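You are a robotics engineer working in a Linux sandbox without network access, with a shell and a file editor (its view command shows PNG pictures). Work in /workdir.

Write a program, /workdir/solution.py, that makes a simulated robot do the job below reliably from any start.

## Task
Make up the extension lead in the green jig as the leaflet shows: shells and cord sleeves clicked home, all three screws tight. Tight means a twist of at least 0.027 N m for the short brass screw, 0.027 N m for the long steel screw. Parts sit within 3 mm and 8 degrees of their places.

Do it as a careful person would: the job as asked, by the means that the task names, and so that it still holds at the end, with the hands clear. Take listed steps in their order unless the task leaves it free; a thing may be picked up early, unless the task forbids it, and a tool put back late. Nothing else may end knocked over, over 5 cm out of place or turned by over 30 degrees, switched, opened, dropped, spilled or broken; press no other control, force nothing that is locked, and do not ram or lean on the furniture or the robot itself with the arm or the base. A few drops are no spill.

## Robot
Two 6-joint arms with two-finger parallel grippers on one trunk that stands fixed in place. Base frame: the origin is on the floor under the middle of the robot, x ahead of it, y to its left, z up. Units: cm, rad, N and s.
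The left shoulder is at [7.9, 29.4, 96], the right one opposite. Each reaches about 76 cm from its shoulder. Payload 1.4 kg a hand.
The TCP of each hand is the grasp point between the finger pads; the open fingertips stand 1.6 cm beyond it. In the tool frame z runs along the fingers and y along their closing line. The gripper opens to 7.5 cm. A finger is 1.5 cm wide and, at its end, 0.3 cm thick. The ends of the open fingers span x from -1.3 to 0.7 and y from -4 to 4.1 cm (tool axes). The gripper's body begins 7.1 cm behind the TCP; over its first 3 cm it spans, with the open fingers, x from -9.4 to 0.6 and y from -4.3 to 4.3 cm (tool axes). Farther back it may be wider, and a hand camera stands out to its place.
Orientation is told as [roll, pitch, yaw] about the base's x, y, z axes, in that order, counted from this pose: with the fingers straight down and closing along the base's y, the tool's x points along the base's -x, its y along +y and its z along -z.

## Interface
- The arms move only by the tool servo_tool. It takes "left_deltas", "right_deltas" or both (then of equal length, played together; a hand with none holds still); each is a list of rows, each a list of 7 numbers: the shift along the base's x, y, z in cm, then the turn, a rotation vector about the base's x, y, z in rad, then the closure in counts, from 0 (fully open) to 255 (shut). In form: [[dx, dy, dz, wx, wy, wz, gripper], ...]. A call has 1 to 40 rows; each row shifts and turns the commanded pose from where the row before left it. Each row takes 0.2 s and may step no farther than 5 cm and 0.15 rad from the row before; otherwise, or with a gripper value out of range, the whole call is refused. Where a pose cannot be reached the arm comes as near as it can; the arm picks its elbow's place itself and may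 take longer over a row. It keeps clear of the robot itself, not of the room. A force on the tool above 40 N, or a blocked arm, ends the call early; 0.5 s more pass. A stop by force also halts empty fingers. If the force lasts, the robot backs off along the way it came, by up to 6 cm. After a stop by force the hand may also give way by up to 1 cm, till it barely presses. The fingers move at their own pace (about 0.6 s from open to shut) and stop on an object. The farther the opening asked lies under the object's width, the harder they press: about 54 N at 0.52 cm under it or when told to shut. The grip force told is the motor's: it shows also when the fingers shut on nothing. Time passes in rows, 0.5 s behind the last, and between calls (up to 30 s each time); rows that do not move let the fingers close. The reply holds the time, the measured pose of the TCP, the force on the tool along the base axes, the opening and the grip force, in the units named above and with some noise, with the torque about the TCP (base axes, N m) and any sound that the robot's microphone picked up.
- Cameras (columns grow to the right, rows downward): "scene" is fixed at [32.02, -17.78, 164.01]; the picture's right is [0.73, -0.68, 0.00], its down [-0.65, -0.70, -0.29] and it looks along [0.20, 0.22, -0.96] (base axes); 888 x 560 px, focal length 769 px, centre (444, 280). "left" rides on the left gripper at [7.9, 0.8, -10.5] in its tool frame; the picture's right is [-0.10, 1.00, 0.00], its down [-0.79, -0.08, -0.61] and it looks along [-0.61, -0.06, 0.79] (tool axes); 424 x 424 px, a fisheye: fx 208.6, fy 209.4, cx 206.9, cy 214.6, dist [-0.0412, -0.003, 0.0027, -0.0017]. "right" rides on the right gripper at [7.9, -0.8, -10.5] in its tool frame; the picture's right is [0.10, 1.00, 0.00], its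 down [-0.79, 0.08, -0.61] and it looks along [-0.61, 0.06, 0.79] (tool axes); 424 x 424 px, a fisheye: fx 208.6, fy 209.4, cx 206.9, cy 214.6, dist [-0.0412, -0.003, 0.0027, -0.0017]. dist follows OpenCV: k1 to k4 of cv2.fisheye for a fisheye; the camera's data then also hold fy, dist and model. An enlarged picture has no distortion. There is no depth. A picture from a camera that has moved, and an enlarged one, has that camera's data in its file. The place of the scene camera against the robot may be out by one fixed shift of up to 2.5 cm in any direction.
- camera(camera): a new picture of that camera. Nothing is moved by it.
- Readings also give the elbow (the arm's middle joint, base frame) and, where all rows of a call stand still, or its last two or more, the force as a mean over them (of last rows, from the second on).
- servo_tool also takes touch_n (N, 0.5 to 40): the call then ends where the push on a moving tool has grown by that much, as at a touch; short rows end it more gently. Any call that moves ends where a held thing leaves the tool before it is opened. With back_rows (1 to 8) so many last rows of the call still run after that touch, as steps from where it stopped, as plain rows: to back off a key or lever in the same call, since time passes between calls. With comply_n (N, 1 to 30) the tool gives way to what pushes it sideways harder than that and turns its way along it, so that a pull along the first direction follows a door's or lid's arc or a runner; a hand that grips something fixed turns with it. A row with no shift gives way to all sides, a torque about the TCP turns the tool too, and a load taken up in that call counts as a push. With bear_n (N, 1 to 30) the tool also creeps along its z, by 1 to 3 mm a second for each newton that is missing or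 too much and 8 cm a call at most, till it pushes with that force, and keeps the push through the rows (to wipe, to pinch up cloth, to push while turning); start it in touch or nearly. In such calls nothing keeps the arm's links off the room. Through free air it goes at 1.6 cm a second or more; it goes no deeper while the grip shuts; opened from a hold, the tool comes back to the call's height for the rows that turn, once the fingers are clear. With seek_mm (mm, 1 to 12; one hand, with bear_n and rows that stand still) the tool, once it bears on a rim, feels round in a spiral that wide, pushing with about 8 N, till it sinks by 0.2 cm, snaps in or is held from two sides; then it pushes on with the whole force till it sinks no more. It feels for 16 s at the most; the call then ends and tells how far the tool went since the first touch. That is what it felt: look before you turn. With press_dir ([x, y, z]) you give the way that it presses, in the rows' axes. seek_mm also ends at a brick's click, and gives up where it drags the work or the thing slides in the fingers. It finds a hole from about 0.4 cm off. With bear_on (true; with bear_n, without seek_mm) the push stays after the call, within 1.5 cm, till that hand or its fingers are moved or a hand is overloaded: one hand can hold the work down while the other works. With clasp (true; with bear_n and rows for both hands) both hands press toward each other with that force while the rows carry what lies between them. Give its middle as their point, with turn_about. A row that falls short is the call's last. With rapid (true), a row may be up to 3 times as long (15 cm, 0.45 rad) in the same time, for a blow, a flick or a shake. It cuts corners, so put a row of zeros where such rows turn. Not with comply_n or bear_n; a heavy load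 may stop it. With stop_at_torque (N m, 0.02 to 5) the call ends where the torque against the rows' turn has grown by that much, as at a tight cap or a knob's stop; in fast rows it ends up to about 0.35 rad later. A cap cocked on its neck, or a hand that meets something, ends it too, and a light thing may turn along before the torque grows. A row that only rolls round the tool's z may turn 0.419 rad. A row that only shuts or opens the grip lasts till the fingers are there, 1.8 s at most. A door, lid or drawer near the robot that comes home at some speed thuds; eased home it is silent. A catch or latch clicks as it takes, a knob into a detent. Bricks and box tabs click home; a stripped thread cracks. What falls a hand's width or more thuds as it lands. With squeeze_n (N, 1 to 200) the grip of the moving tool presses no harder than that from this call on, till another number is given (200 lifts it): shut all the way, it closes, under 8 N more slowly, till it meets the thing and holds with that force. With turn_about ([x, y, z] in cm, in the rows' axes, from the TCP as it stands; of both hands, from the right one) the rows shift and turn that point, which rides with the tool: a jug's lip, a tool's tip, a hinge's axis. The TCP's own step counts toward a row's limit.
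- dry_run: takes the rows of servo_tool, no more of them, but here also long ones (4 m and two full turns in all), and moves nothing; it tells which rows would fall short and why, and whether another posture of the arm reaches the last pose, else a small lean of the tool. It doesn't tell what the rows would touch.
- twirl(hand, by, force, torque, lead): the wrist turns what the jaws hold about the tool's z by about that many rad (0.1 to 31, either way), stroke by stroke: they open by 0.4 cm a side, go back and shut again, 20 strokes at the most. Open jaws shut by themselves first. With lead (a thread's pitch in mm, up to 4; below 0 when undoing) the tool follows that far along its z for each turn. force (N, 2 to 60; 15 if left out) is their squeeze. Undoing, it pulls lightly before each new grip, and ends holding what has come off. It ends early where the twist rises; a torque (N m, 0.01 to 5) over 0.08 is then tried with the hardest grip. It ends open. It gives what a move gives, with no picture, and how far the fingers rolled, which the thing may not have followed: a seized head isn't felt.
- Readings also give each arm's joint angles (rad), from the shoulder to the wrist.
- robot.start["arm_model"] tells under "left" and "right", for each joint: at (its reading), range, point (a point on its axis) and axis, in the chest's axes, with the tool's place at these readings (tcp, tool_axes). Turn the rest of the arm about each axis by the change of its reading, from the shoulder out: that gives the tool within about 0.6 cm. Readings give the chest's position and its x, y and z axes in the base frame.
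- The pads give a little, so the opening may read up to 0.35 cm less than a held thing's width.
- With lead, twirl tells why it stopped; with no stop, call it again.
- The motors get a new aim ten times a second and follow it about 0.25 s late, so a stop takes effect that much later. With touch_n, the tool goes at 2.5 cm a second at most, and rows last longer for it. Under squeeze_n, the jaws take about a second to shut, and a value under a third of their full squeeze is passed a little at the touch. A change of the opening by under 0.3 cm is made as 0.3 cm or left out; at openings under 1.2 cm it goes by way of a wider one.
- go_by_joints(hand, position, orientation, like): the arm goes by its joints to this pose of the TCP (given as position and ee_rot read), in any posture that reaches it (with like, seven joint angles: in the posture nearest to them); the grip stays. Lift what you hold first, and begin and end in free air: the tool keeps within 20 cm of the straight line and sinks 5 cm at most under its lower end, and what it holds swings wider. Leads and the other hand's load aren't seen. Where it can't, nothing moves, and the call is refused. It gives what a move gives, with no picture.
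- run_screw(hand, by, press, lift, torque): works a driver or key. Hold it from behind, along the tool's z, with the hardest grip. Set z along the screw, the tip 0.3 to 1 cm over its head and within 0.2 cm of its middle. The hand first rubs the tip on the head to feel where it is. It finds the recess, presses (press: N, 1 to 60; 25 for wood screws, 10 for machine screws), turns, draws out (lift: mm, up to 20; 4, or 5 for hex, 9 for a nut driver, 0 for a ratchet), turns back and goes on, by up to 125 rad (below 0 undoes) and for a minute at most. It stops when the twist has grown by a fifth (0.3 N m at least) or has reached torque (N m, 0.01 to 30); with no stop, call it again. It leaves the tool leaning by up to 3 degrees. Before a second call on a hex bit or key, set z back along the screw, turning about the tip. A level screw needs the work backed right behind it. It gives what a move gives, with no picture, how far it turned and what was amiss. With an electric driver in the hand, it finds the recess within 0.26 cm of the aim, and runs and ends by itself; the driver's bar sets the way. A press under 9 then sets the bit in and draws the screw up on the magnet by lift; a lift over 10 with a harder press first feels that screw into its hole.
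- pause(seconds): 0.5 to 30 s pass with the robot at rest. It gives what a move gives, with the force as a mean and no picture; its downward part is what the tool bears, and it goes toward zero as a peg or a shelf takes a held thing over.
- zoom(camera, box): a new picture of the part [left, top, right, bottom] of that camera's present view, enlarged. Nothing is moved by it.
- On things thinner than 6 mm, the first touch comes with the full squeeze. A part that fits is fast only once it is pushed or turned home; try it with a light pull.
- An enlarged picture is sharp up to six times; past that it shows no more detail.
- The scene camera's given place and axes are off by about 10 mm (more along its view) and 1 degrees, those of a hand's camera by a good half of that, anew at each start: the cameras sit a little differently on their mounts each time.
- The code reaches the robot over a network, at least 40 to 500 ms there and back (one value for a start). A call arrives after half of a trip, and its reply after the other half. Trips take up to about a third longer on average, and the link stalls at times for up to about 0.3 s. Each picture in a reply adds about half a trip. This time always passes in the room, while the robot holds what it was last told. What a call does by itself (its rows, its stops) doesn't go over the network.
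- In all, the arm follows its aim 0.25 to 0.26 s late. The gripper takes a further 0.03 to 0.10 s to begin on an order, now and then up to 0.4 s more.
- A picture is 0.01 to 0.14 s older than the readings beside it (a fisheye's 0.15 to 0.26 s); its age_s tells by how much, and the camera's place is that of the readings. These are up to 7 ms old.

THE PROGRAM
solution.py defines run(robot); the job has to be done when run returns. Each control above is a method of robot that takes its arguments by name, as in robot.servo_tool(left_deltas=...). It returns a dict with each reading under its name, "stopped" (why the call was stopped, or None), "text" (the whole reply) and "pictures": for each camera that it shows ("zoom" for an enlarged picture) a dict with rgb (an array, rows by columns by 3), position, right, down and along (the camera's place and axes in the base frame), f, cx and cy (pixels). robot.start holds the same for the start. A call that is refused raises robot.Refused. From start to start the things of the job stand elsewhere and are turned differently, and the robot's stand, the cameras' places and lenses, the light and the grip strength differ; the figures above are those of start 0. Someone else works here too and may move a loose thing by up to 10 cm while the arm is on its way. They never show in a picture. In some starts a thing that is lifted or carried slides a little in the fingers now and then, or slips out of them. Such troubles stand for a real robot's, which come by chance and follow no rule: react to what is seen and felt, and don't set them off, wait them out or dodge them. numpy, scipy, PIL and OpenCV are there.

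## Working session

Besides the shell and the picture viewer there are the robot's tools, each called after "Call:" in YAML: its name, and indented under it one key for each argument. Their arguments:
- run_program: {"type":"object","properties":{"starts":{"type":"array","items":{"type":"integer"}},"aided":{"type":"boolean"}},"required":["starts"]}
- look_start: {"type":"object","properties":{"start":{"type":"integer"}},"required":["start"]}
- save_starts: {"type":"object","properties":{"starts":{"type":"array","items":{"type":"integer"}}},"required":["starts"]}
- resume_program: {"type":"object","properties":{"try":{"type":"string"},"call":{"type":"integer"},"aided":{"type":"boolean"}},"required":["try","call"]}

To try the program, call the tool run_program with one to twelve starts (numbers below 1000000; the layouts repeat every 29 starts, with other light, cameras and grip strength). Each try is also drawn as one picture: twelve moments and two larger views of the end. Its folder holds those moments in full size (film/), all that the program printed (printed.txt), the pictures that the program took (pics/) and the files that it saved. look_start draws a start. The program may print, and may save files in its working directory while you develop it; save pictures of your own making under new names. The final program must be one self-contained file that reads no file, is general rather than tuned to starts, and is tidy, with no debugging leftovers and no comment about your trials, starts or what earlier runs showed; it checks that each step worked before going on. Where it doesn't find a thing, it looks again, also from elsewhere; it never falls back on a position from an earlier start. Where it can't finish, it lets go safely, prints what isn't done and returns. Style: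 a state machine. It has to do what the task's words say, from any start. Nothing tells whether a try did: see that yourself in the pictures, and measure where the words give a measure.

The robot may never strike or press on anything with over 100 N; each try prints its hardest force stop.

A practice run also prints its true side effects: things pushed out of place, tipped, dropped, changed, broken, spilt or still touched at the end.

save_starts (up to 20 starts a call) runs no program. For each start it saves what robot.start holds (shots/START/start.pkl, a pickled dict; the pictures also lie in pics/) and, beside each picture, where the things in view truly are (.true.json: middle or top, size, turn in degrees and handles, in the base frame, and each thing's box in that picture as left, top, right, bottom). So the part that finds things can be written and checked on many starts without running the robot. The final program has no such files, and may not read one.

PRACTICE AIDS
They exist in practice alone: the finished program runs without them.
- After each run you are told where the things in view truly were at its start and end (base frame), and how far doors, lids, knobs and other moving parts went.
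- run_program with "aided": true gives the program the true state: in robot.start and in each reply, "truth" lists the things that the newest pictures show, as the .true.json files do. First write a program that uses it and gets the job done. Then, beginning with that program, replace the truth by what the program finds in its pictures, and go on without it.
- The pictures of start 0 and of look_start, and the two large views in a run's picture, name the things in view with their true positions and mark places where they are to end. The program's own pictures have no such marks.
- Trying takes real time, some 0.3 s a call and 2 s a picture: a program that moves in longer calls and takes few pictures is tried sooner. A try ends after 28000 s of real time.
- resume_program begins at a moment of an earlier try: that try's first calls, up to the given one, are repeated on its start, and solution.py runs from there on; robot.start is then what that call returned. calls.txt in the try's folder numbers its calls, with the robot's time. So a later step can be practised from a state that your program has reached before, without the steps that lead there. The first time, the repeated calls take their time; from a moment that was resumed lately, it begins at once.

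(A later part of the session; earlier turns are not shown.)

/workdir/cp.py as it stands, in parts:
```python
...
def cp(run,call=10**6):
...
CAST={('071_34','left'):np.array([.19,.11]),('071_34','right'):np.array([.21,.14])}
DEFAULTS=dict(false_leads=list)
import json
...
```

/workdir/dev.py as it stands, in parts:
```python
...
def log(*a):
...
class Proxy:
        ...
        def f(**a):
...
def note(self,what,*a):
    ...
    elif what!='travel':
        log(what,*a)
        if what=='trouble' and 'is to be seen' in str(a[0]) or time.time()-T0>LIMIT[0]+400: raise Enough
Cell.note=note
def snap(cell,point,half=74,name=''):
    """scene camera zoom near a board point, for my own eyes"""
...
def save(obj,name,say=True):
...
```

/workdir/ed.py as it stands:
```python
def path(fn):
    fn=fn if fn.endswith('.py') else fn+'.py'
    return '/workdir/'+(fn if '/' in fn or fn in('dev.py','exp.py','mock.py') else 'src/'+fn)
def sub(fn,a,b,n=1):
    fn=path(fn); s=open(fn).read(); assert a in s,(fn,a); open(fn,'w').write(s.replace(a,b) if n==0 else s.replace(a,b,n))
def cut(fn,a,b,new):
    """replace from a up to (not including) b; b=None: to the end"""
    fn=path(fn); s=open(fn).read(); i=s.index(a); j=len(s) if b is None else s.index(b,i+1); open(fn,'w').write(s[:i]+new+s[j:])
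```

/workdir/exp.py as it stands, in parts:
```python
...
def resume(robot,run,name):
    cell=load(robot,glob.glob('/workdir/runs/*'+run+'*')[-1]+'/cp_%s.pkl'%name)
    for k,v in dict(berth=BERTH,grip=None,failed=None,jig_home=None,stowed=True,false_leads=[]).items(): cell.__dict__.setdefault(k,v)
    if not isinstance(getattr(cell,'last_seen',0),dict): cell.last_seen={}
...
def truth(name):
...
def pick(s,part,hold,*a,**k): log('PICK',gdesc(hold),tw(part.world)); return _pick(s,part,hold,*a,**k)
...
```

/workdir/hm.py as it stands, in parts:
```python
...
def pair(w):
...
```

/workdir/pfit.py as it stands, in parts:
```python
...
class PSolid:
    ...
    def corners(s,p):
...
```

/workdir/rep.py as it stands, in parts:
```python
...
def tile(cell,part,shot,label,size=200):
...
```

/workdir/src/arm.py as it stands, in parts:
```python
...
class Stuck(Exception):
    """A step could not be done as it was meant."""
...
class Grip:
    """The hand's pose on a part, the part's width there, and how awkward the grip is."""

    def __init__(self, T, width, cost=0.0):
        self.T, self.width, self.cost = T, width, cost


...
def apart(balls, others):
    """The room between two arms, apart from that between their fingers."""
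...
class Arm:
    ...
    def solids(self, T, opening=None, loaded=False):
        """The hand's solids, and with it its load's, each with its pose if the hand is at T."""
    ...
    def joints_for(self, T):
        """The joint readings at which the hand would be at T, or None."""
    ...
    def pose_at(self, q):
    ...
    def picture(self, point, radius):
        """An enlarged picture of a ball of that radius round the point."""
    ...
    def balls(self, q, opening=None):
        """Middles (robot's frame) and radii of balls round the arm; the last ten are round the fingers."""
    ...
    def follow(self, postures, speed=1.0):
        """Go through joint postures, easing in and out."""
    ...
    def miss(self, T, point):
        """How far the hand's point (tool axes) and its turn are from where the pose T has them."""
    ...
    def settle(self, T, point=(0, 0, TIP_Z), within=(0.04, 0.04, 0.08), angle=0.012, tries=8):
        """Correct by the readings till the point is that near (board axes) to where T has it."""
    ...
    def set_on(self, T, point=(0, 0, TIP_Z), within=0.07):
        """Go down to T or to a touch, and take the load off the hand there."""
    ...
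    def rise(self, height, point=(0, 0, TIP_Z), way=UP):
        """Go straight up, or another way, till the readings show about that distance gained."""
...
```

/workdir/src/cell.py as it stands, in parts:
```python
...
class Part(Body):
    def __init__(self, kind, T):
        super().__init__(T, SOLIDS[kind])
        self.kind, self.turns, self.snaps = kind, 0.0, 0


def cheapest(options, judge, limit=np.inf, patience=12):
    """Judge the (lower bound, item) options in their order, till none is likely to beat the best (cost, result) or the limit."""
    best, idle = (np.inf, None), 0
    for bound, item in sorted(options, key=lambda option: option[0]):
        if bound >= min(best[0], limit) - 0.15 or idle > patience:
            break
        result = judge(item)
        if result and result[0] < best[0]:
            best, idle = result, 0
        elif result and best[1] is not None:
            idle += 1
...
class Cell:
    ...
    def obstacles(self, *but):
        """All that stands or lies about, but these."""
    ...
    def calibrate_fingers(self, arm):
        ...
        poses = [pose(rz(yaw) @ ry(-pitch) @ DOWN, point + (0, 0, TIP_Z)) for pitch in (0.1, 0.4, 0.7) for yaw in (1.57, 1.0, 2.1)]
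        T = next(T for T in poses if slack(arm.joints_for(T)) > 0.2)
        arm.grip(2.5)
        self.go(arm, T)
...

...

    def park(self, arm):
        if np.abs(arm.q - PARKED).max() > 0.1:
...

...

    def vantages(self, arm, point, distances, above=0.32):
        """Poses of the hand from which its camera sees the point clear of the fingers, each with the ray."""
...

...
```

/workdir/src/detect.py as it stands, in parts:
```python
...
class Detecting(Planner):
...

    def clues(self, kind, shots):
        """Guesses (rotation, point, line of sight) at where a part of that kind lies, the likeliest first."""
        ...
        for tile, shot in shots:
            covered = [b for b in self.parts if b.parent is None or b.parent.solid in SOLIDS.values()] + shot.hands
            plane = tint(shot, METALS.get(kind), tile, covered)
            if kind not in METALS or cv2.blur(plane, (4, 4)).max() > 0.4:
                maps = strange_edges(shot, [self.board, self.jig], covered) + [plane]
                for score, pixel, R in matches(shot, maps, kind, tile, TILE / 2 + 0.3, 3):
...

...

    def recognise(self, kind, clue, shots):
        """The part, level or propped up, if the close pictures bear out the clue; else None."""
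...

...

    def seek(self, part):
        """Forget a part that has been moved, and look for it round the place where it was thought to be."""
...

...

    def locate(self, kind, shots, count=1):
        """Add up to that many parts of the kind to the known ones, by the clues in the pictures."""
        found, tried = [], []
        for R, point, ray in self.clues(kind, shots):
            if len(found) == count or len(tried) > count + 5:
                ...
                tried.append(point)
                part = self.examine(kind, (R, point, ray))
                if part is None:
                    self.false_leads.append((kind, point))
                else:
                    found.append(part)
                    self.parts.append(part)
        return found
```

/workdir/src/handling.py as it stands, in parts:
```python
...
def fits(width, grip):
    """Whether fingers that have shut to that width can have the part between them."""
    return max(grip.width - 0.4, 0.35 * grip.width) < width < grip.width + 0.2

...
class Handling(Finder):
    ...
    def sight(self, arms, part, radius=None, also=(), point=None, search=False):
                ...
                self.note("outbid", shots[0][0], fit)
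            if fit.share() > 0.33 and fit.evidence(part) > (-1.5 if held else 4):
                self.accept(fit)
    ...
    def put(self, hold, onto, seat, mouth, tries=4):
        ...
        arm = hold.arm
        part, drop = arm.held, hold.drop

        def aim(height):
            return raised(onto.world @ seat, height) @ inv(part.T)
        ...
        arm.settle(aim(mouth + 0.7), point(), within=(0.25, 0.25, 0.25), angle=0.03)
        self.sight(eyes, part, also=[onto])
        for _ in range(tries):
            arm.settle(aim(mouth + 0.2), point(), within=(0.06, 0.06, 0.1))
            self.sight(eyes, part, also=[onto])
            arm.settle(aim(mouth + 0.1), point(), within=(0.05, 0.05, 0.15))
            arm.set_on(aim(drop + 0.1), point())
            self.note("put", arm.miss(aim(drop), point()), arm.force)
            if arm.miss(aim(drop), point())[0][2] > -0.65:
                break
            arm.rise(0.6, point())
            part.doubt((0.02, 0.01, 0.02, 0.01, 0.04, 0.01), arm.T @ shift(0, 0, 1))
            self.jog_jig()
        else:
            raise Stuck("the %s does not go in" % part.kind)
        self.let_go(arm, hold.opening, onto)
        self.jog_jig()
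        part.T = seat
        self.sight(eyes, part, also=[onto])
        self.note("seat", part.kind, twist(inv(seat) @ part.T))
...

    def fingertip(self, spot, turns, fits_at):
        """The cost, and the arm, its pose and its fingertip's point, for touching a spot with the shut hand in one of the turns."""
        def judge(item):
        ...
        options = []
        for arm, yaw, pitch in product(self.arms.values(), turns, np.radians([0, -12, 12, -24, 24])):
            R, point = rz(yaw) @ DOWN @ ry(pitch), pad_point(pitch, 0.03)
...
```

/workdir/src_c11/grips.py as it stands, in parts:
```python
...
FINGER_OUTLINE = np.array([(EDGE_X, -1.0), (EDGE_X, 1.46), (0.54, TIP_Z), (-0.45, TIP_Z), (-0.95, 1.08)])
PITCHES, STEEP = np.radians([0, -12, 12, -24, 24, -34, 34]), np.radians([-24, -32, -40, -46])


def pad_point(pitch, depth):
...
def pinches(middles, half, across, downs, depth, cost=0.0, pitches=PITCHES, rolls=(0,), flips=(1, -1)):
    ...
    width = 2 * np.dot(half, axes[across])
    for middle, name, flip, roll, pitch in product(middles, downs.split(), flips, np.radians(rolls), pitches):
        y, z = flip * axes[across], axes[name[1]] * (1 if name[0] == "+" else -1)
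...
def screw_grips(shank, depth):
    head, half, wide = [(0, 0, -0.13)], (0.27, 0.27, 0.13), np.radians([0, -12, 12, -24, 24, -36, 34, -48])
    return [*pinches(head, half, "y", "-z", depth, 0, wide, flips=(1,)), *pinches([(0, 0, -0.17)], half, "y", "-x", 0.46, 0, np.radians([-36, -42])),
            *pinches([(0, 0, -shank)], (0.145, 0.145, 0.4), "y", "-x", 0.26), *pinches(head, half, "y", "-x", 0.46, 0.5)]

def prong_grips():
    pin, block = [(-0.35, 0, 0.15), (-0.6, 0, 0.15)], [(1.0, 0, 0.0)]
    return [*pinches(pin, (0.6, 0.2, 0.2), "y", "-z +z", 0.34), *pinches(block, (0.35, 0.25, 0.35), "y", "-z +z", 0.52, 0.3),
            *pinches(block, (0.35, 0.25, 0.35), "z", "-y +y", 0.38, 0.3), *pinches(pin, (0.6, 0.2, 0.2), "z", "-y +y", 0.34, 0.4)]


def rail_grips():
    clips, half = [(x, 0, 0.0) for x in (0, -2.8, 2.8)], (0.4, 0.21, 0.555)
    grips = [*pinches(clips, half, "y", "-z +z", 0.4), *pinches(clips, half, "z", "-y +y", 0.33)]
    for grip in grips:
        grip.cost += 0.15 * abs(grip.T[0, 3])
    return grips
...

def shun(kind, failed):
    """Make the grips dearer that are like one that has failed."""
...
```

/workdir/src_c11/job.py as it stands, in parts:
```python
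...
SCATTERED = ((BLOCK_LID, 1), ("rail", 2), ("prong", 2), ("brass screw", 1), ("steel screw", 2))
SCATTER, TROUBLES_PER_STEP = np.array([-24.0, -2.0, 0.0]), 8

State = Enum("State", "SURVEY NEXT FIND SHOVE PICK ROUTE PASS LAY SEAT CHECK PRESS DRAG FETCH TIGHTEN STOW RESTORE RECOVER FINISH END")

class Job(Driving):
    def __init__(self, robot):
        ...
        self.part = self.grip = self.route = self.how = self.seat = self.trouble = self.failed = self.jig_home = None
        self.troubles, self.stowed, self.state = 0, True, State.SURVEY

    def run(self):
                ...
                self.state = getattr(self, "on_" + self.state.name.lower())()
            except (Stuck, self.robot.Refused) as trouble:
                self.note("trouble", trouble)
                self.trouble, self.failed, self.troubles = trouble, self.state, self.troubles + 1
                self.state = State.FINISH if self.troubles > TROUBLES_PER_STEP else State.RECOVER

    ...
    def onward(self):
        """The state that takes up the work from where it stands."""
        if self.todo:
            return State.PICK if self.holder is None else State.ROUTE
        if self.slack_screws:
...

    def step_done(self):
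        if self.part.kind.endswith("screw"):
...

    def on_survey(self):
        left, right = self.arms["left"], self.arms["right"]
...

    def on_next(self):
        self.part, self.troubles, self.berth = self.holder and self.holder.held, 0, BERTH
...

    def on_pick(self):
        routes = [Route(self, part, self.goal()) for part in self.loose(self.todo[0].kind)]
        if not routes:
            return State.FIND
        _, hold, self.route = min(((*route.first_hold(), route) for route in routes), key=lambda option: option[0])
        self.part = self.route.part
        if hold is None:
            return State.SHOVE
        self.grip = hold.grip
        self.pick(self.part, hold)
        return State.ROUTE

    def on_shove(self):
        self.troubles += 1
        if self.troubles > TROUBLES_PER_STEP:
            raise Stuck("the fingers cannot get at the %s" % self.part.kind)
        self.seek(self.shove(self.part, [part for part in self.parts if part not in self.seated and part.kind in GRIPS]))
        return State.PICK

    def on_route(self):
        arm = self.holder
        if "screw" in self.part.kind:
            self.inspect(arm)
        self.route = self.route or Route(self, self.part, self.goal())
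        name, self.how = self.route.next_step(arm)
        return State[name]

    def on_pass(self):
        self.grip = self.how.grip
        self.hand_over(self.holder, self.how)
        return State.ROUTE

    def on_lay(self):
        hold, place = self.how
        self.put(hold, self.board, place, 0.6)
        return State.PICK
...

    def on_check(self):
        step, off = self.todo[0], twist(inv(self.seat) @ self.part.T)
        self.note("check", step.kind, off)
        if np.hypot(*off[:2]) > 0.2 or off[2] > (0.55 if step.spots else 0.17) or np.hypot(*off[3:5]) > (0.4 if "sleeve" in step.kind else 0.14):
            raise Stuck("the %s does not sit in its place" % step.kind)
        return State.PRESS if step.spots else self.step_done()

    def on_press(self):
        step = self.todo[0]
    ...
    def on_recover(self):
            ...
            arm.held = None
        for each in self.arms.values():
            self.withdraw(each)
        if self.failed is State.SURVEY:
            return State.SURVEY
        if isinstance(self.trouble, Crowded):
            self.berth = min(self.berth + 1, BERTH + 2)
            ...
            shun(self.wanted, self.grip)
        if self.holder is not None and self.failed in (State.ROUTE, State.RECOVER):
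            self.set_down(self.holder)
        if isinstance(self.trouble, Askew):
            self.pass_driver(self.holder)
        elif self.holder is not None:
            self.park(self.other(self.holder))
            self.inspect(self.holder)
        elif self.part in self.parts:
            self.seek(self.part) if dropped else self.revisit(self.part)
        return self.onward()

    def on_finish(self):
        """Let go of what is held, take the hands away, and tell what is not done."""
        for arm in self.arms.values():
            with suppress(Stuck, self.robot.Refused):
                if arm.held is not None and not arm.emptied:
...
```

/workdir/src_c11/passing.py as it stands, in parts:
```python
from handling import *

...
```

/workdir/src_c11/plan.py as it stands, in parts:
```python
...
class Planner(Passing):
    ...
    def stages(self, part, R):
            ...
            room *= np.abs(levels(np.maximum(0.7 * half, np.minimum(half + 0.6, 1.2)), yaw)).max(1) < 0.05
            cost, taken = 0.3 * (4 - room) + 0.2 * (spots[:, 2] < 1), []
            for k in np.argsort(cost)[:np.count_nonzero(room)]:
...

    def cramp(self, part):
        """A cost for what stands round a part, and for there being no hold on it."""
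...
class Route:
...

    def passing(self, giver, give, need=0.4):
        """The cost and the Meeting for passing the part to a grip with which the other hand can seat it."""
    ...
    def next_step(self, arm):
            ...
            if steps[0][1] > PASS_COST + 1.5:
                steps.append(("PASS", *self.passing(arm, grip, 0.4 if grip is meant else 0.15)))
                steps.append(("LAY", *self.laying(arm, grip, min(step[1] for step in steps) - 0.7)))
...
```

View /workdir/pics/a.png

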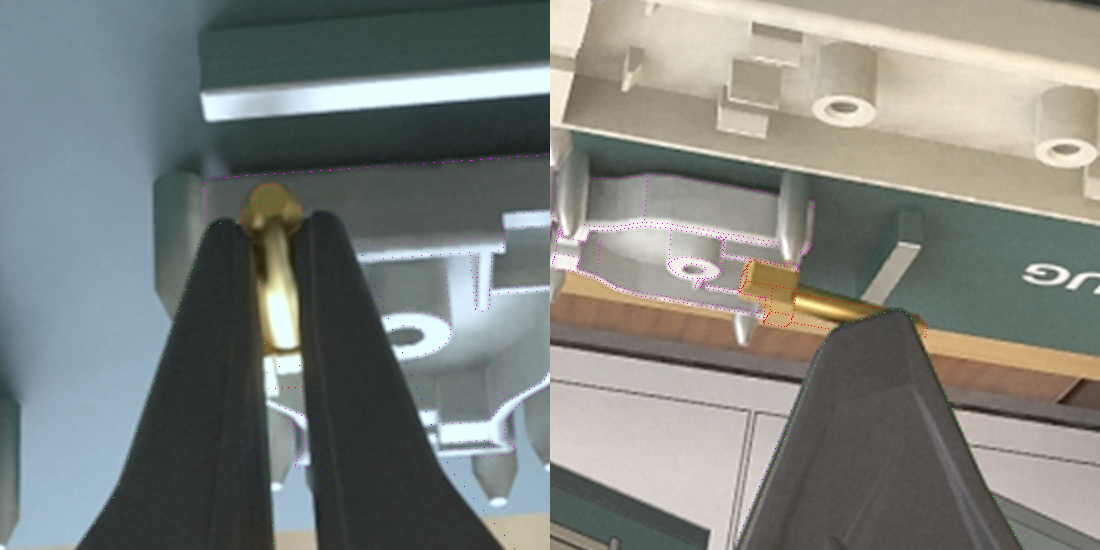

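```bash
cd /workdir; python3 - <<'E'
from ed import *
# ---- Part helpers
sub('cell','''        self.kind, self.turns, self.snaps = kind, 0.0, 0
''','''        self.kind, self.turns, self.snaps = kind, 0.0, 0

    def face_up(self):
        """Turn a screw about its own axis, which changes nothing, till its x points upward."""
        if self.kind.endswith("screw"):
            back = pose(rz(-np.arctan2(self.world[2, 1], self.world[2, 0])))
            self.T, self.cov = self.T @ inv(back), adjoint(back) @ self.cov @ adjoint(back).T

    def proud(self, seat):
        """How far the highest corner of its underside stands over where it would in the seat (a pose on the board)."""
        underside = self.solid.corners[self.solid.corners[:, 2] < self.solid.low[2] + 0.05]
        return (apply(inv(seat) @ self.world, underside) - underside)[:, 2].max()
''')
# ---- parking
cut('cell','    def park(self, arm):','    def vantages(','''    def park(self, arm, way=()):
        """Fold an arm away, and swing it outward as far as these postures of the other arm ask."""
        busy = [self.other(arm).balls(q) for q in way]
        for swing in (0, 0.3, 0.6):
            q = PARKED + (SIDES[arm.side] * swing, 0, 0, 0, 0, 0)
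            if all(apart(arm.balls(q), balls) >= self.berth for balls in busy):
                break
        if np.abs(arm.q - q).max() > 0.1:
            self.travel(arm, q)

    def go(self, arm, T):
        """Take the hand to a pose, with the other arm out of the way."""
        q, other = arm.joints_for(T), self.other(arm)
        if slack(q) < 0:
            raise Stuck("out of the %s arm's reach" % arm.side)
        way = np.linspace(arm.q, q, 10)
        there = other.balls(other.q)
        if any(apart(arm.balls(p), there) < self.berth or gap(arm.solids(arm.pose_at(p), loaded=True), other.bodies, 4) < 4 for p in way):
            self.park(other, way[5:])
        self.travel(arm, q)

''')
sub('cell','''        T = next(T for T in poses if slack(arm.joints_for(T)) > 0.2)
''','''        T = max(poses, key=lambda T: min(slack(arm.joints_for(T)), 0.2))
''')
# ---- put
cut('handling','        self.sight(eyes, part, also=[onto])\n        for _ in range(tries):','        else:\n            raise Stuck("the %s does not go in"','''        self.sight(eyes, part, also=[onto])
        for _ in range(tries):
            if slack(arm.joints_for(aim(drop))) < 0 or gap(arm.solids(aim(drop + 0.3)), self.obstacles(), 0.1) < 0:
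                raise Stuck("the %s has shifted between the fingers" % part.kind)
            arm.settle(aim(mouth + 0.2), point(), within=(0.06, 0.06, 0.1))
            self.sight(eyes, part, also=[onto])
            arm.settle(aim(mouth + 0.1), point(), within=(0.05, 0.05, 0.15))
            arm.set_on(aim(drop + (0 if fiddly else 0.1)), point())
            self.note("put", arm.miss(aim(drop), point()), arm.force)
            part.doubt((0.02, 0.01, 0.02, 0.01, 0.1 if fiddly else 0.04, 0.01), arm.T @ shift(0, 0, 1.4))
            if fiddly:
                self.sight(eyes, part, also=[onto])
                self.note("proud", part.proud(onto.world @ seat), twist(inv(onto.world @ seat) @ part.world))
            if part.proud(onto.world @ seat) < (mouth - 0.12 if fiddly else drop + 0.75):
                break
            arm.rise(0.6, point())
            self.jog_jig()
''')
sub('handling','''        part, drop = arm.held, hold.drop
''','''        part, drop = arm.held, hold.drop
        fiddly = part.kind in ("prong", "rail") and onto is not self.board
''')
sub('handling','(-1.5 if held else 4)','(-1.5 if held else 8 if part.kind in ("prong", "rail") else 4)')
sub('handling','''    return max(grip.width - 0.4, 0.35 * grip.width) < width < grip.width + 0.2''','''    return max(grip.width - 0.4, 0.35 * grip.width) < width < grip.width + 0.2 or grip.rough and width > 0.09''')
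sub('arm','''    """The hand's pose on a part, the part's width there, and how awkward the grip is."""

    def __init__(self, T, width, cost=0.0):
        self.T, self.width, self.cost = T, width, cost
''','''    """The hand's pose on a part, the part's width there, how awkward the grip is, and whether the part may turn in it."""

    def __init__(self, T, width, cost=0.0, rough=False):
        self.T, self.width, self.cost, self.rough = T, width, cost, rough
''')
# ---- grips
cut('grips','def prong_grips():','def rail_grips():','''def prong_grips():
    pin, block = [(x, 0, 0.15) for x in (-0.35, -0.6, -0.8)], [(x, 0, 0.0) for x in (1.0, 1.25)]
    grips = [*pinches(pin[:2], (0.6, 0.2, 0.2), "y", "-z +z", 0.34), *pinches(block, (0.35, 0.25, 0.35), "y", "-z +z", 0.52, 0.3),
             *pinches(block, (0.35, 0.25, 0.35), "z", "-y +y", 0.38, 0.3), *pinches(pin, (0.6, 0.2, 0.2), "z", "-y +y", 0.34, 0.4)]
    for grip in grips:
        pad = apply(grip.T, (0, 0, 1.4))[0]
        grip.cost += 0.25 * (pad < 0.3 and grip.T[0, 0] > 0) + 0.8 * max(0, -0.4 - pad, pad - 1.1)
    return grips


''')
sub('grips','def shun(kind, failed):','''def rough_grips(solid, P):
    """Grips from above, across or along a thing that lies at P in whatever way."""
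    points, middle = apply(P, solid.outline), apply(P, solid.middle)
    long = P[:3, np.argmax(solid.high - solid.low)]
    for turn in np.radians([0, 20, -20, 90, 180, 200, 160, 270]):
        frame = pose(rz(np.arctan2(long[1], long[0]) + turn), middle) @ pose(DOWN)
        local = apply(inv(frame), points)
        for x in np.linspace(local[:, 0].min() - 0.2, local[:, 0].max() + 0.2, 9):
            slab = local[np.abs(local[:, 0] - x) < 0.55]
            if len(slab) and np.ptp(slab[:, 0]) > 0.25 and np.ptp(slab[:, 1]) < OPEN - 1.1:
                low, high = slab.min(0), slab.max(0)
                place, half = np.r_[x, (low + high)[1:] / 2], (high - low) / 2
                for grip in pinches([place], half, "y", "+z", min(1.6 * half[2], 0.9), 0, WIDE, (0, -10, 10), (1,)):
                    yield Grip(inv(P) @ frame @ grip.T, grip.width, grip.cost + abs(x) / solid.radius + 1.5 * abs(np.sin(2 * turn)) + abs(np.sin(turn)), True)


def shun(kind, failed):''')
sub('grips','''np.radians([-24, -32, -40, -46])
''','''np.radians([-24, -32, -40, -46])
WIDE = np.radians([0, -12, 12, -24, 24, -36, 34, -48])
''')
sub('grips','''    head, half, wide = [(0, 0, -0.13)], (0.27, 0.27, 0.13), np.radians([0, -12, 12, -24, 24, -36, 34, -48])
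    return [*pinches(head, half, "y", "-z", depth, 0, wide, flips=(1,))''','''    head, half = [(0, 0, -0.13)], (0.27, 0.27, 0.13)
    return [*pinches(head, half, "y", "-z", depth, 0, WIDE, flips=(1,))''')
sub('handling','np.radians([0, -12, 12, -24, 24])):','pitches):')
sub('handling','def fingertip(self, spot, turns, fits_at):','def fingertip(self, spot, turns, fits_at, pitches=WIDE[:5]):')
sub('plan','turns, fits_at)\n','turns, fits_at, WIDE)\n')
sub('plan','''    def cramp(self, part):''','''    def any_hold(self, part):
        """A Hold with which to take a part out of an awkward place or posture, or None."""
        def judge(pair):
            hold = self.hold(pair[0], part, part.world, pair[1], PICK_DROPS + (0.14, 0.2))
            return hold and (hold.cost + pair[1].cost, hold)

        pairs = product(self.arms.values(), GRIPS[part.kind] + list(rough_grips(part.solid, part.world)))
        return cheapest([(grip.cost + reach(arm, part.world, grip), (arm, grip)) for arm, grip in pairs], judge, patience=6)[1]

    def cramp(self, part):''')
sub('plan','''            cost, taken = 0.3 * (4 - room) + 0.2 * (spots[:, 2] < 1), []''','''            cost, taken = 0.3 * (4 - room) + 0.2 * (spots[:, 2] < 1) + 0.04 * np.maximum(spots[:, 1], 0), []''')
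sub('plan','def passing(self, giver, give, need=0.4):','def passing(self, giver, give, need=0.27):')
sub('plan','self.passing(arm, grip, 0.4 if grip is meant else 0.15)','self.passing(arm, grip, 0.27 if grip is meant else 0.15)')
# ---- detection
cut('detect','    def recognise(','    def seek(','''    def recognise(self, kind, guesses, shots):
        """The part, as one of the guesses has it or propped up there, if the close pictures bear that out; else None."""
        screens, found, line = self.masks(kind), [(0, None)], (guesses[0].T[:3, :3], guesses[0].middle)
        for propped in (False, True)[:1 + (kind in METALS)]:
            evidence, part = self.best_pose(propped_guesses(kind, *line, shots, screens) if propped else guesses, shots)
            colour = np.mean([metal_share(shot, part, screens) for shot in shots])
            self.note("found", kind, evidence, colour, twist(part.T))
            if colour > 0.3:
                found.append((evidence / EVIDENCE.get(kind, 50), part))
            if colour < 0.1 or found[-1][0] > 0.7:
                break
        evidence, part = max(found, key=lambda f: f[0])
        return part if evidence > 0.35 else None

    def examine(self, guesses):
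        """Look closely at the place of the guessed parts; tells the part that is found there, now a known one, or None."""
        shots = list(self.close_ups(guesses[0]))
        self.note("closeups", guesses, shots)
        part = self.recognise(guesses[0].kind, guesses, shots) if len(shots) > 1 else None
        self.parts += [part] * (part is not None)
        return part

''')
cut('detect','    def seek(','    def locate(','''    def forget(self, part):
        part.attach(None)
        self.parts.remove(part)
        self.last_seen[part.kind] = part.middle * (1, 1, 0)

    def seek(self, part):
        """Look for a part that has been moved, round the place where it was thought to be."""
        self.forget(part)
        self.locate(part.kind, self.scan([self.last_seen[part.kind]]))

    def revisit(self, part, *poses):
        """Look closely at a part that may have been disturbed, or lie in one of the poses; seek it if it does not."""
        self.forget(part)
        guesses = [Part(part.kind, T) for T in (part.T, *poses)]
        for guess in guesses:
            guess.doubt((0.2, 0.2, 0.1, 0.08, 0.08, 0.1), pose(None, guess.middle))
        if self.examine(guesses) is None:
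            self.locate(part.kind, self.scan([self.last_seen[part.kind]]))

''')
sub('detect','''                part = self.examine(kind, (R, point, ray))
                if part is None:
                    self.false_leads.append((kind, point))
                else:
                    found.append(part)
                    self.parts.append(part)
''','''                part = self.examine(self.level_guesses(kind, R, point, ray))
                if part is None:
                    self.false_leads.append((kind, point))
                else:
                    found.append(part)
''')
sub('detect','''    def clues(self, kind, shots):''','''    def masks(self, kind):
        """The known parts whose own colour or edges could be taken for a part of that kind."""
        lying_about = [b for b in self.parts if all(arm.held is not b for arm in self.arms.values())]
        return [b for b in lying_about if b.solid.brass or METALS.get(kind) == "steel" or b.parent is not self.jig and "upper" not in b.kind]

    def clues(self, kind, shots):''')
sub('detect','''            covered = [b for b in self.parts if b.parent is None or b.parent.solid in SOLIDS.values()] + shot.hands
''','''            covered = self.masks(kind) + shot.hands
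''')
sub('detect','strange_edges(shot, [self.board, self.jig], covered)','strange_edges(shot, [b for b in self.obstacles(self.room, self.jig_slab) if b not in covered], covered)')
E
for s in 30; do awk '{n=substr($1,2)+0} n>=700 && n<=830' runs/071_start30/log.txt | grep -vE 'look|spotter|detour' | sed -E 's/ +/ /g' | cut -c1-140 | head -60; done
```

```text
[704 1398s] examined #120 l 0.57/0.46/0.49 u2=10 black_sleeve:0.51/2490(87) | b:-0.04,0.19,-0.18,5.8,8.3,2.3 [83]
[708 1407s] clues black sleeve [(35, 0, -5)]
[720 1432s] closeups #125
[720 1432s] examined #126 l 0.20/0.19/0.24 u2=16 black_sleeve:0.21/2425(-14) | b:0.28,0.69,1.04,-6.1,4.7,-1.2 [-23, -20]
[720 1432s] found black sleeve -6.737 1.0 [ 0.721 -4.828 2.266 -0.108 0.078 0.046]
[720 1432s] == PICK black sleeve real 1830 cpu 292
[720 1432s] == FIND black sleeve real 1830 cpu 292
[724 1443s] clues black sleeve [(33, 0, -4), (14, 0, -5)]
[736 1468s] closeups #131
[736 1468s] examined #132 l 0.24/0.19/0.19 u2=26 black_sleeve:0.21/2761(-16) | b:0.00,-0.61,1.24,-6.6,-10.2,-9.3 [-26, -34]
[736 1468s] found black sleeve -8.73 1.0 [-0.381 -4.271 3.772 0.288 -0.159 3.096]
[748 1498s] closeups #136
[748 1498s] examined #137 l 0.22/0.31/0.10 u2=42 black_sleeve:0.21/951(-8) | b:-0.13,0.01,-0.18,-11.5,-32.8,3.5 [-25, -25]
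[748 1498s] found black sleeve -8.45 1.0 [ 0.136 -5.487 1.524 -0.86 0.271 -2.879]
[765 1522s] clues black sleeve [(38, 8, -12), (37, 2, -12), (35, 4, -12), (35, 17, -12), (34, 16, -12), (34, 0, -5)]
[777 1551s] closeups #144
[777 1551s] examined #145 l 0.18/0.16/0.11 u2=14 black_sleeve:0.15/2662(-34) | b:-0.00,-0.02,-0.07,-0.6,-1.8,-2.2 [-40, -42]
[777 1551s] found black sleeve -13.373 1.0 [ 8.779 -12.257 -0.616 -0.048 0.014 -3.114]
[789 1578s] closeups #149
[789 1578s] examined #150 l 0.20/0.16/0.17 u2=13 black_sleeve:0.18/2626(-26) | b:-0.07,-0.03,0.01,1.0,4.7,3.2 [-30, -35]
[789 1578s] found black sleeve -10.23 1.0 [ 2.618 -12.557 -0.544 0.02 0.082 -0.011]
[801 1606s] closeups #154
[801 1606s] examined #155 l 0.18/0.12/0.20 u2=20 black_sleeve:0.17/2684(-30) | b:0.01,0.29,-0.05,2.2,-1.7,-6.2 [-37, -58]
[801 1606s] found black sleeve -12.567 1.0 [ 4.347 -12.759 -0.596 -0.043 -0.062 -3.114]
[813 1631s] closeups #159
[813 1631s] examined #160 l 0.21/0.26/0.19 u2=36 black_sleeve:0.22/2624(-10) | b:0.00,-0.07,0.06,-0.2,-2.9,1.4 [-24, -37]
[813 1631s] found black sleeve -8.115 1.0 [ 16.856 -11.962 -0.487 -0.078 0.004 -3.117]
[825 1659s] closeups #164
[825 1659s] examined #165 l 0.24/0.19/0.16 u2=38 black_sleeve:0.20/1985(-16) | b:0.02,-0.97,0.02,2.6,-4.0,4.6 [-42, -31]
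[825 1659s] found black sleeve -10.536 1.0 [ 15.945 -11.068 -0.531 -0.107 -0.07 -3.059]
```

```bash
cd /workdir; awk '{n=substr($1,2)+0} n>=600 && n<=704' runs/071_start30/log.txt | grep -E 'PUT|put|seat|press|SOUND|STOP|TRUE|trouble' | sed -E 's/ +/ /g; s/ [0-9]+s\]/]/' | cut -c1-110 | awk '/sleeve/{f=1} f||/PUT/' | grep -vE 'press (11|15|21|27) ' | tail -32; for s in 35 36 39 40; do grep -hE 'check black|check white sl|pressed' runs/071_start$s/log.txt | head -5 | sed -E 's/ +/ /g; s/ [0-9]+s\]/]/' | cut -c1-90; done; python3 sh2.py 4 071_30:645-704:50
```

```text
[619] seat black sleeve [-0.07 0.061 0.213 0.05 0.05 0.067]
[619] TRUE [ 4.8 -2.6 2.7 4. 6. ] est [ 4.81 -2.58 2.64]
[632] press 6 [ 1.634 -1.495 10.058] [ 4.43 -2.683 2.537]
[635] press 18 [ 1.226 -0.376 21.215] [ 4.593 -2.885 2.252]
[637] press 24 [ 1.428 -1.003 26.171] [ 4.702 -3.188 1.97 ]
[639] STOPPED stopped in row 6 (right hand): the arm was blocked (hand on something outside); the commanded po
[639] press 30 [ 0.966 -1.85 30.063] [ 4.199 -2.581 2.871]
[643] pressed 0 [-0.051 0.03 0.324 0.051 0.001 0.06 ]
[655] press 6 [ 0.246 -0.934 6.065] [ 4.474 -2.764 2.635]
[658] press 18 [ 0.034 0.36 17.954] [ 4.717 -2.982 2.288]
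[660] press 24 [ 0.606 -0.647 22.929] [ 4.796 -3.214 2.037]
[662] press 30 [ 0.97 -1.342 27.677] [ 4.902 -3.531 1.456]
[665] pressed 0 [-0.04 0.057 0.336 0.004 -0.064 0.051]
[681] press 6 [ 0.104 -0.06 6.92 ] [ 4.359 -2.702 2.576]
[684] press 18 [-0.212 -1.228 17.631] [ 4.368 -2.909 2.258]
[686] press 24 [-0.032 0.197 23.872] [ 4.491 -3.168 1.963]
[688] press 30 [ 0.207 -0.412 27.719] [ 4.584 -3.436 1.398]
[692] pressed 0 [-0.049 0.048 0.41 -0.012 -0.115 0.057]
[692] trouble the black sleeve does not click
[585] check black sleeve [-0.058 0.022 0.217 0.035 0.055 0.038]
[605] pressed 0 [-0.077 0.129 0.129 0.064 0.049 0.063]
[628] pressed 1 [-0.05 0.189 -0.11 0.047 -0.005 0.116]
[681] check white sleeve [-0.032 -0.071 0.225 -0.054 0.06 0.004]
[705] pressed 1 [-0.059 0.058 -0.018 -0.045 0.046 0.014]
[632] check black sleeve [-0.049 0.045 0.211 0.048 0.061 0.037]
[658] pressed 1 [-0.053 0.134 -0.085 0.064 0.001 0.071]
[702] check white sleeve [-0.071 -0.029 0.242 -0.031 0.055 0.004]
[731] pressed 1 [-0.053 -0.038 0.126 -0.02 0.007 -0.015]
[804] pressed 1 [-0.036 0.031 0.089 0.034 -0.013 -0.007]
[578] check black sleeve [-0.082 0. 0.229 0.03 0.06 0.057]
[601] pressed 0 [-0.076 0.117 0.134 0.087 0.089 0.095]
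[626] pressed 0 [-0.054 0.124 0.192 0.108 0.083 0.096]
[647] pressed 1 [-0.045 0.082 -0.006 0.101 0.023 0.106]
[684] check white sleeve [-0.031 0.007 0.231 -0.062 0.065 0.005]
12
```

View /workdir/pics/a.png

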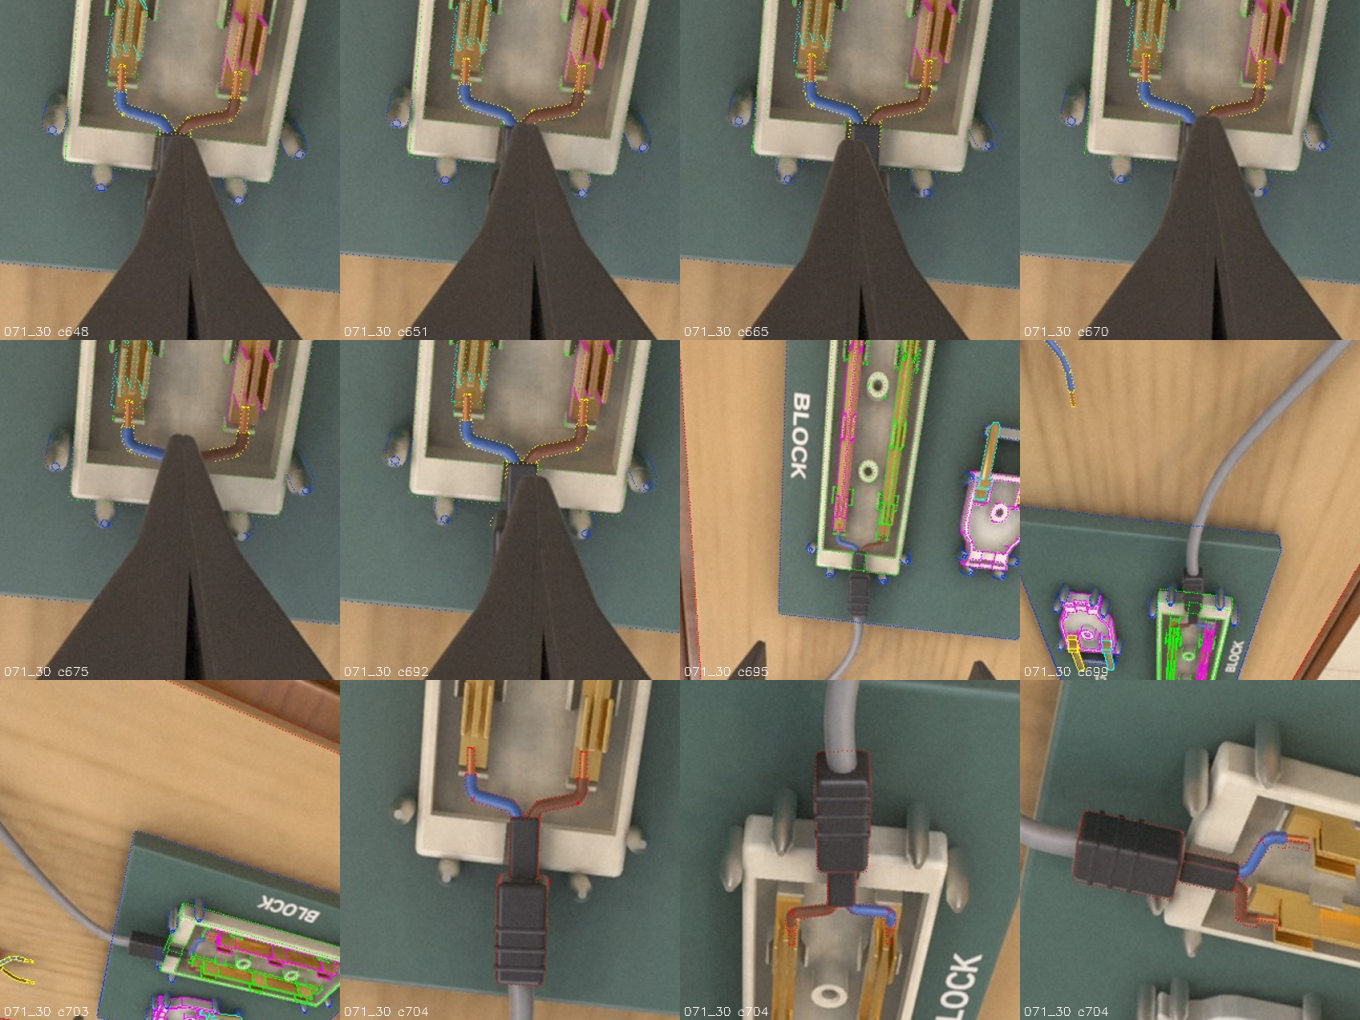

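```bash
cd /workdir; python3 - <<'E'
from ed import *
sub('job','"SURVEY NEXT FIND SHOVE PICK','"REGISTER LEARN SURVEY NEXT FIND FREE PICK')
sub('job','self.troubles, self.stowed, self.state = 0, True, State.SURVEY','self.unregistered, self.unlearnt, self.unsurveyed, self.overview = list(SIDES), list(LESSONS), list(SCATTERED), []\n        self.troubles, self.stowed, self.state = 0, True, State.REGISTER')
sub('job','SCATTER, TROUBLES_PER_STEP = np.array([-24.0, -2.0, 0.0]), 8','''LESSONS = (("right", [(0, 0, 0), (12, 0, 0), (-12, -3, 0), (0, 0, 0)]), ("left", [(-14, -3, 0), (-26, -3, 0), (-4, -3, 0), (-20, -4, 0)]))
SCATTER, TROUBLES_PER_STEP = np.array([-24.0, -2.0, 0.0]), 10''')
sub('job','except (Stuck, self.robot.Refused) as trouble:','except Exception as trouble:')
sub('job','''                self.state = State.FINISH if self.troubles > TROUBLES_PER_STEP else State.RECOVER''','''                given_up = State.END if self.failed is State.FINISH else State.FINISH
                self.state = given_up if self.troubles > TROUBLES_PER_STEP or self.failed is State.FINISH else State.RECOVER''')
sub('job','''        if self.todo:
            return State.PICK if''','''        for pending, state in ((self.unregistered, State.REGISTER), (self.unlearnt, State.LEARN), (self.unsurveyed, State.SURVEY)):
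            if pending:
                return state
        if self.todo:
            return State.PICK if''')
sub('job','''    def step_done(self):''','''    def sits(self, part, seat):
        """Whether a part of the present step lies in a seat, or as far in it as it goes before it is pressed."""
        step, P = self.todo[0], self.goal().onto.world @ seat
        off = twist(inv(P) @ part.world)
        if part.kind.endswith("screw"):
            return np.linalg.norm(apply(inv(P) @ part.world, (0, 0, -0.5))[:2]) < 0.2 and off[2] < 0.6 and part.world[2, 2] > 0.97
        if step.spots:
            return np.hypot(*off[:2]) < 0.25 and off[2] < 0.55 and np.linalg.norm(off[3:]) < (0.4 if "sleeve" in step.kind else 0.15)
        return np.hypot(*off[:2]) < 0.2 and part.proud(P) < (0.3 if step.onto == "jig" else 0.23) and np.linalg.norm(off[3:]) < 0.2

    def step_done(self):''')
cut('job','    def on_survey(self):','    def on_next(self):','''    def on_register(self):
        arm = self.arms[self.unregistered[0]]
        self.other(arm).follow([PARKED])
        self.register(arm)
        self.unregistered.pop(0)
        if not self.unregistered:
            self.parts = [Part(kind, T).doubt((0.05, 0.05, 0.03, 0.01, 0.01, 0.01)) for kind, T in HOMES.items()]
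        return State.NEXT

    def on_learn(self):
        side, points = self.unlearnt[0]
        self.learn_arm(self.arms[side], points)
        if len(self.unlearnt) == 1:
            for arm in self.arms.values():
                self.calibrate_fingers(arm)
        self.unlearnt.pop(0)
        return State.NEXT

    def on_survey(self):
        kind, count = self.unsurveyed[0]
        self.overview = self.overview or self.scan([tile for tile in TILES if -45 < tile[0] < 0 and tile[1] < 7])
        self.locate(kind, self.overview, count - len(self.loose(kind)))
        self.unsurveyed.pop(0)
        return State.NEXT

''')
cut('job','    def on_pick(self):','    def on_route(self):','''    def on_pick(self):
        goal, parts = self.goal(), self.loose(self.todo[0].kind)
        for part, seat in product(parts, goal.seats):
            if self.sits(part, seat):
                self.part, self.seat = part, seat
                part.attach(goal.onto)
                return State.CHECK
        if not parts:
            return State.FIND
        for part in parts:
            part.face_up()
        routes = [Route(self, part, goal) for part in [part for part in parts if gap([(part.world, part.solid)], [goal.onto], 1.0) < 1.0] or parts]
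        _, hold, self.route = min(((*route.first_hold(), route) for route in routes), key=lambda option: option[0])
        self.part = self.route.part
        if hold is None:
            return State.FREE
        self.grip = hold.grip
        self.pick(self.part, hold)
        return State.ROUTE

    def on_free(self):
        """Carry or push a part that cannot be taken on from where it lies to a better place."""
        self.troubles, self.route, self.grip = self.troubles + 1, None, None
        if self.troubles > TROUBLES_PER_STEP:
            raise Stuck("the fingers cannot get at the %s" % self.part.kind)
        hold = self.any_hold(self.part, self.troubles)
        if hold is None:
            self.seek(self.shove(self.part, [part for part in self.parts if part not in self.seated and part.kind in GRIPS]))
        else:
            self.pick(self.part, hold)
            self.set_down(hold.arm)
            self.revisit(self.part)
        return State.PICK

''')
sub('job','        if "screw" in self.part.kind:\n            self.inspect(arm)','        if self.part.kind.endswith(("screw", "prong")):\n            self.inspect(arm)')
cut('job','    def on_check(self):','    def on_press(self):','''    def on_check(self):
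        self.note("check", self.part.kind, twist(inv(self.seat) @ self.part.T), self.part.proud(self.goal().onto.world @ self.seat))
        if not self.sits(self.part, self.seat):
            raise Stuck("the %s does not sit in its place" % self.part.kind)
        return State.PRESS if self.todo[0].spots else self.step_done()

''')
sub('job','''        if self.failed is State.SURVEY:
            return State.SURVEY
''','''        if self.unregistered:
            return State.REGISTER
''')
sub('job','''        for each in self.arms.values():
            self.withdraw(each)
        if self.unregistered:
            return State.REGISTER
''','''        if self.unregistered:
            return State.REGISTER
        for each in self.arms.values():
            self.withdraw(each)
''')
sub('job','self.failed in (State.ROUTE, State.RECOVER):\n            self.set_down(self.holder)','self.todo and self.failed in (State.ROUTE, State.FREE, State.RECOVER):\n            self.set_down(self.holder)')
sub('job','''        elif self.holder is not None:
            self.park(self.other(self.holder))
            self.inspect(self.holder)
        elif self.part in self.parts:
            self.seek(self.part) if dropped else self.revisit(self.part)
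''','''        elif self.holder is not None:
            self.park(self.other(self.holder))
            self.inspect(self.holder)
        elif self.part in self.parts and dropped:
            self.seek(self.part)
        elif self.part in self.parts:
            at_seat = self.failed in (State.SEAT, State.CHECK, State.PRESS)
            self.revisit(self.part, *[self.goal().onto.world @ self.seat] if at_seat else [])
''')
sub('job','with suppress(Stuck, self.robot.Refused):','with suppress(Exception):',0)
sub('plan','''    def any_hold(self, part):
        """A Hold with which to take a part out of an awkward place or posture, or None."""''','''    def any_hold(self, part, seed):
        """A Hold with which to take a part out of an awkward place or posture, or None; another seed favours other holds."""''')
sub('plan','''            return hold and (hold.cost + pair[1].cost, hold)

        pairs = product(self.arms.values(), GRIPS[part.kind] + list(rough_grips(part.solid, part.world)))
''','''            return hold and (hold.cost + pair[1].cost + random.uniform(0, 0.15 * seed), hold)

        random = np.random.default_rng(seed)
        pairs = product(self.arms.values(), GRIPS[part.kind] + list(rough_grips(part.solid, part.world)))
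''')
sub('detect','''        guesses = [Part(part.kind, T) for T in (part.T, *poses)]
        for guess in guesses:
''','''        guesses = [Part(part.kind, T) for T in (part.T, *poses)]
        for guess in guesses:
            guess.snaps = part.snaps
''')
sub('detect','''        found, tried = [], []
        for R, point, ray in self.clues(kind, shots):''','''        found, tried = [], []
        for R, point, ray in self.clues(kind, shots) if count > 0 else ():''')
sub('./dev.py',"        log(what,*a)\n","        log(what,*a)\n        if what=='trouble' and not isinstance(a[0],Stuck):\n            import traceback; log('CRASH',''.join(traceback.format_exception(a[0]))[-900:])\n")
sub('./exp.py',"false_leads=[]).items(): cell.__dict__.setdefault(k,v)","false_leads=[],unregistered=[],unlearnt=[],unsurveyed=[],overview=[]).items(): cell.__dict__.setdefault(k,v)\n    for a in cell.arms.values():\n        if 'cast' not in a.__dict__: a.cast=a.wood-(0.16,0.32)")
sub('./cp.py',"DEFAULTS=dict(false_leads=list)","DEFAULTS=dict(false_leads=list,unregistered=list,unlearnt=list,unsurveyed=list,overview=list)")
sub('./exp.py',"TOP=Job\n","TOP=Job\nGrip.rough=False\n")
E
grep -n 'class Enough' dev.py; grep -n 'State' dev.py | head; sed -n 49,50p dev.py | cut -c1-260; grep -n 'JIG_SEAT *=\|BLOCK_SEAM\b.*=' src/parts.py; grep -n 'def block_lower' -A14 src/parts.py | cut -c1-170;  grep -n 'def sleeve' -A10 src/parts.py | cut -c1-170
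```

```text
8:class Enough(BaseException): pass
        N[0]+=1; log('closeups #%d'%N[0]); r,h,self.route,self.how=self.route,self.how,None,None; Pk(open('dbg/cu%04d.pkl'%N[0],'wb')).dump(((self,*a),0)); self.route,self.how=r,h
    elif what!='travel':
26:BLOCK_SEAM, PLUG_SEAM = 0.9, 0.7
59:def block_lower():
60-    h = BLOCK_SEAM
61-    pieces = [box(-4.79, 4.79, -1.83, 1.83, 0, 0.2), box(-4.79, -4.6, -1.83, 1.83, 0, h), box(4.09, 4.79, -1.83, 1.83, 0, 0.69)]
62-    pieces += mirrored(box(-4.79, 4.79, 1.63, 1.83, 0, h), box(4.09, 4.79, 0.3, 1.83, 0, h))
63-    pieces += [lathe([(0.15, 0.38), (0.89, 0.38)], x, 0, 16) for x in BLOCK_SCREWS]
64-    tab = ((0.28, 0.15), (0.43, 0.15), (0.43, 0.73), (0.4, 0.73), (0.28, 0.52))
65-    stop = ((3.75, 0.15), (3.93, 0.15), (3.93, 0.54), (3.88, 0.54), (3.75, 0.41))
66-    for s in (1, -1):
67-        pieces += mirrored(*[np.array([(x + d, POLE_Y + s * y, z) for d in (-0.3, 0.3) for y, z in tab]) for x in (-2.9, 1.9)])
68-        pieces += mirrored(np.array([(RAIL_X + s * x, POLE_Y + d, z) for d in (-0.25, 0.25) for x, z in stop]))
69-    return Solid(pieces, 0.1, [ring(x, 0, 0.89, 0.23, 12) for x in BLOCK_SCREWS])
70-
71-
72-def block_upper():
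73-    a, b, h, k = 4.8, 1.85, 1.13, 0.11
101:def sleeve(bends, end):
102-    lead = [(-1.05, 0.1)] + bends
103-    return Solid([rounded(0, 1.8, -0.44, 0.44, -0.45, 0.45, 0.04), box(-1.07, 0.1, -0.25, 0.25, -0.1, 0.14)]
104-                 + mirrored(*wire(lead, 0.1), *wire([bends[-1], (end, POLE_Y)], 0.06)), 0.07)
105-
106-
107-def prong():
108-    pin = lathe([(-1.35, 0.1), (-1.2, 0.2), (0.68, 0.2)], 0.15, 0, 16)[:, ::-1]
109-    foot = np.vstack([box(0.63, 1.35, -0.25, 0.25, -0.25, -0.02), box(0.7, 1.28, -0.18, 0.18, -0.35, -0.02)])
110-    return Solid([pin, box(0.63, 0.97, -0.24, 0.24, -0.05, 0.35), foot], 0.05)
111-
```

```bash
cd /workdir; python3 - <<'E'
from ed import *
sub('job','off[2] < 0.6 and part.world[2, 2] > 0.97','off[2] < 0.2 and part.world[2, 2] > 0.985')
E
ls runs/071_start30/cp_6* ; cat > solution.py <<'E'
import sys; sys.path.insert(0,'/workdir')
from exp import *
def run(robot):
    c=resume(robot,'071_start30','619'); c.state=State.PRESS; part=c.part
    DUMP[0]=False
    L=c.arms['left']; k=[0]
    p=apply(part.world,(-0.3,0,0))
    opts=[(abs(ray[0])+3*abs(ray[2]),T) for T,q,ray in c.vantages(L,p,(16,20,24)) if gap(L.solids(T),c.obstacles(),1.5)>=1.5]
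    co=c.come_over
    def come_over(arm,T,point,*a,**kw):
        r=co(arm,T,point,*a,**kw); log('ARM',arm.side,T[:3,0],T[:3,2])
        if k[0]==0:
            for _,V in sorted(opts,key=lambda o:o[0]):
                if apart(L.balls(L.joints_for(V)),arm.balls(arm.q))>3.5 and gap(L.solids(V),arm.bodies,3)>=3: c.travel(L,L.joints_for(V)); break
        return r
    c.come_over=come_over
    note=c.note
    def n2(what,*a):
        note(what,*a)
        if what=='press' and a[0] in (6,18,27):
            s=L.picture(p,1.5); Image.fromarray(s.rgb).save('side%02d.png'%k[0]); k[0]+=1; log('T',[(t['centre'],t.get('yaw'),t.get('tilt')) for t in truth('black')])
    c.note=n2
    for spot in NECK_SPOTS[:2]:
        c.press(part,spot,1); log('pressed',part.snaps)
        if part.snaps: break
E
```

```text
runs/071_start30/cp_619.pkl
runs/071_start30/cp_692.pkl
```

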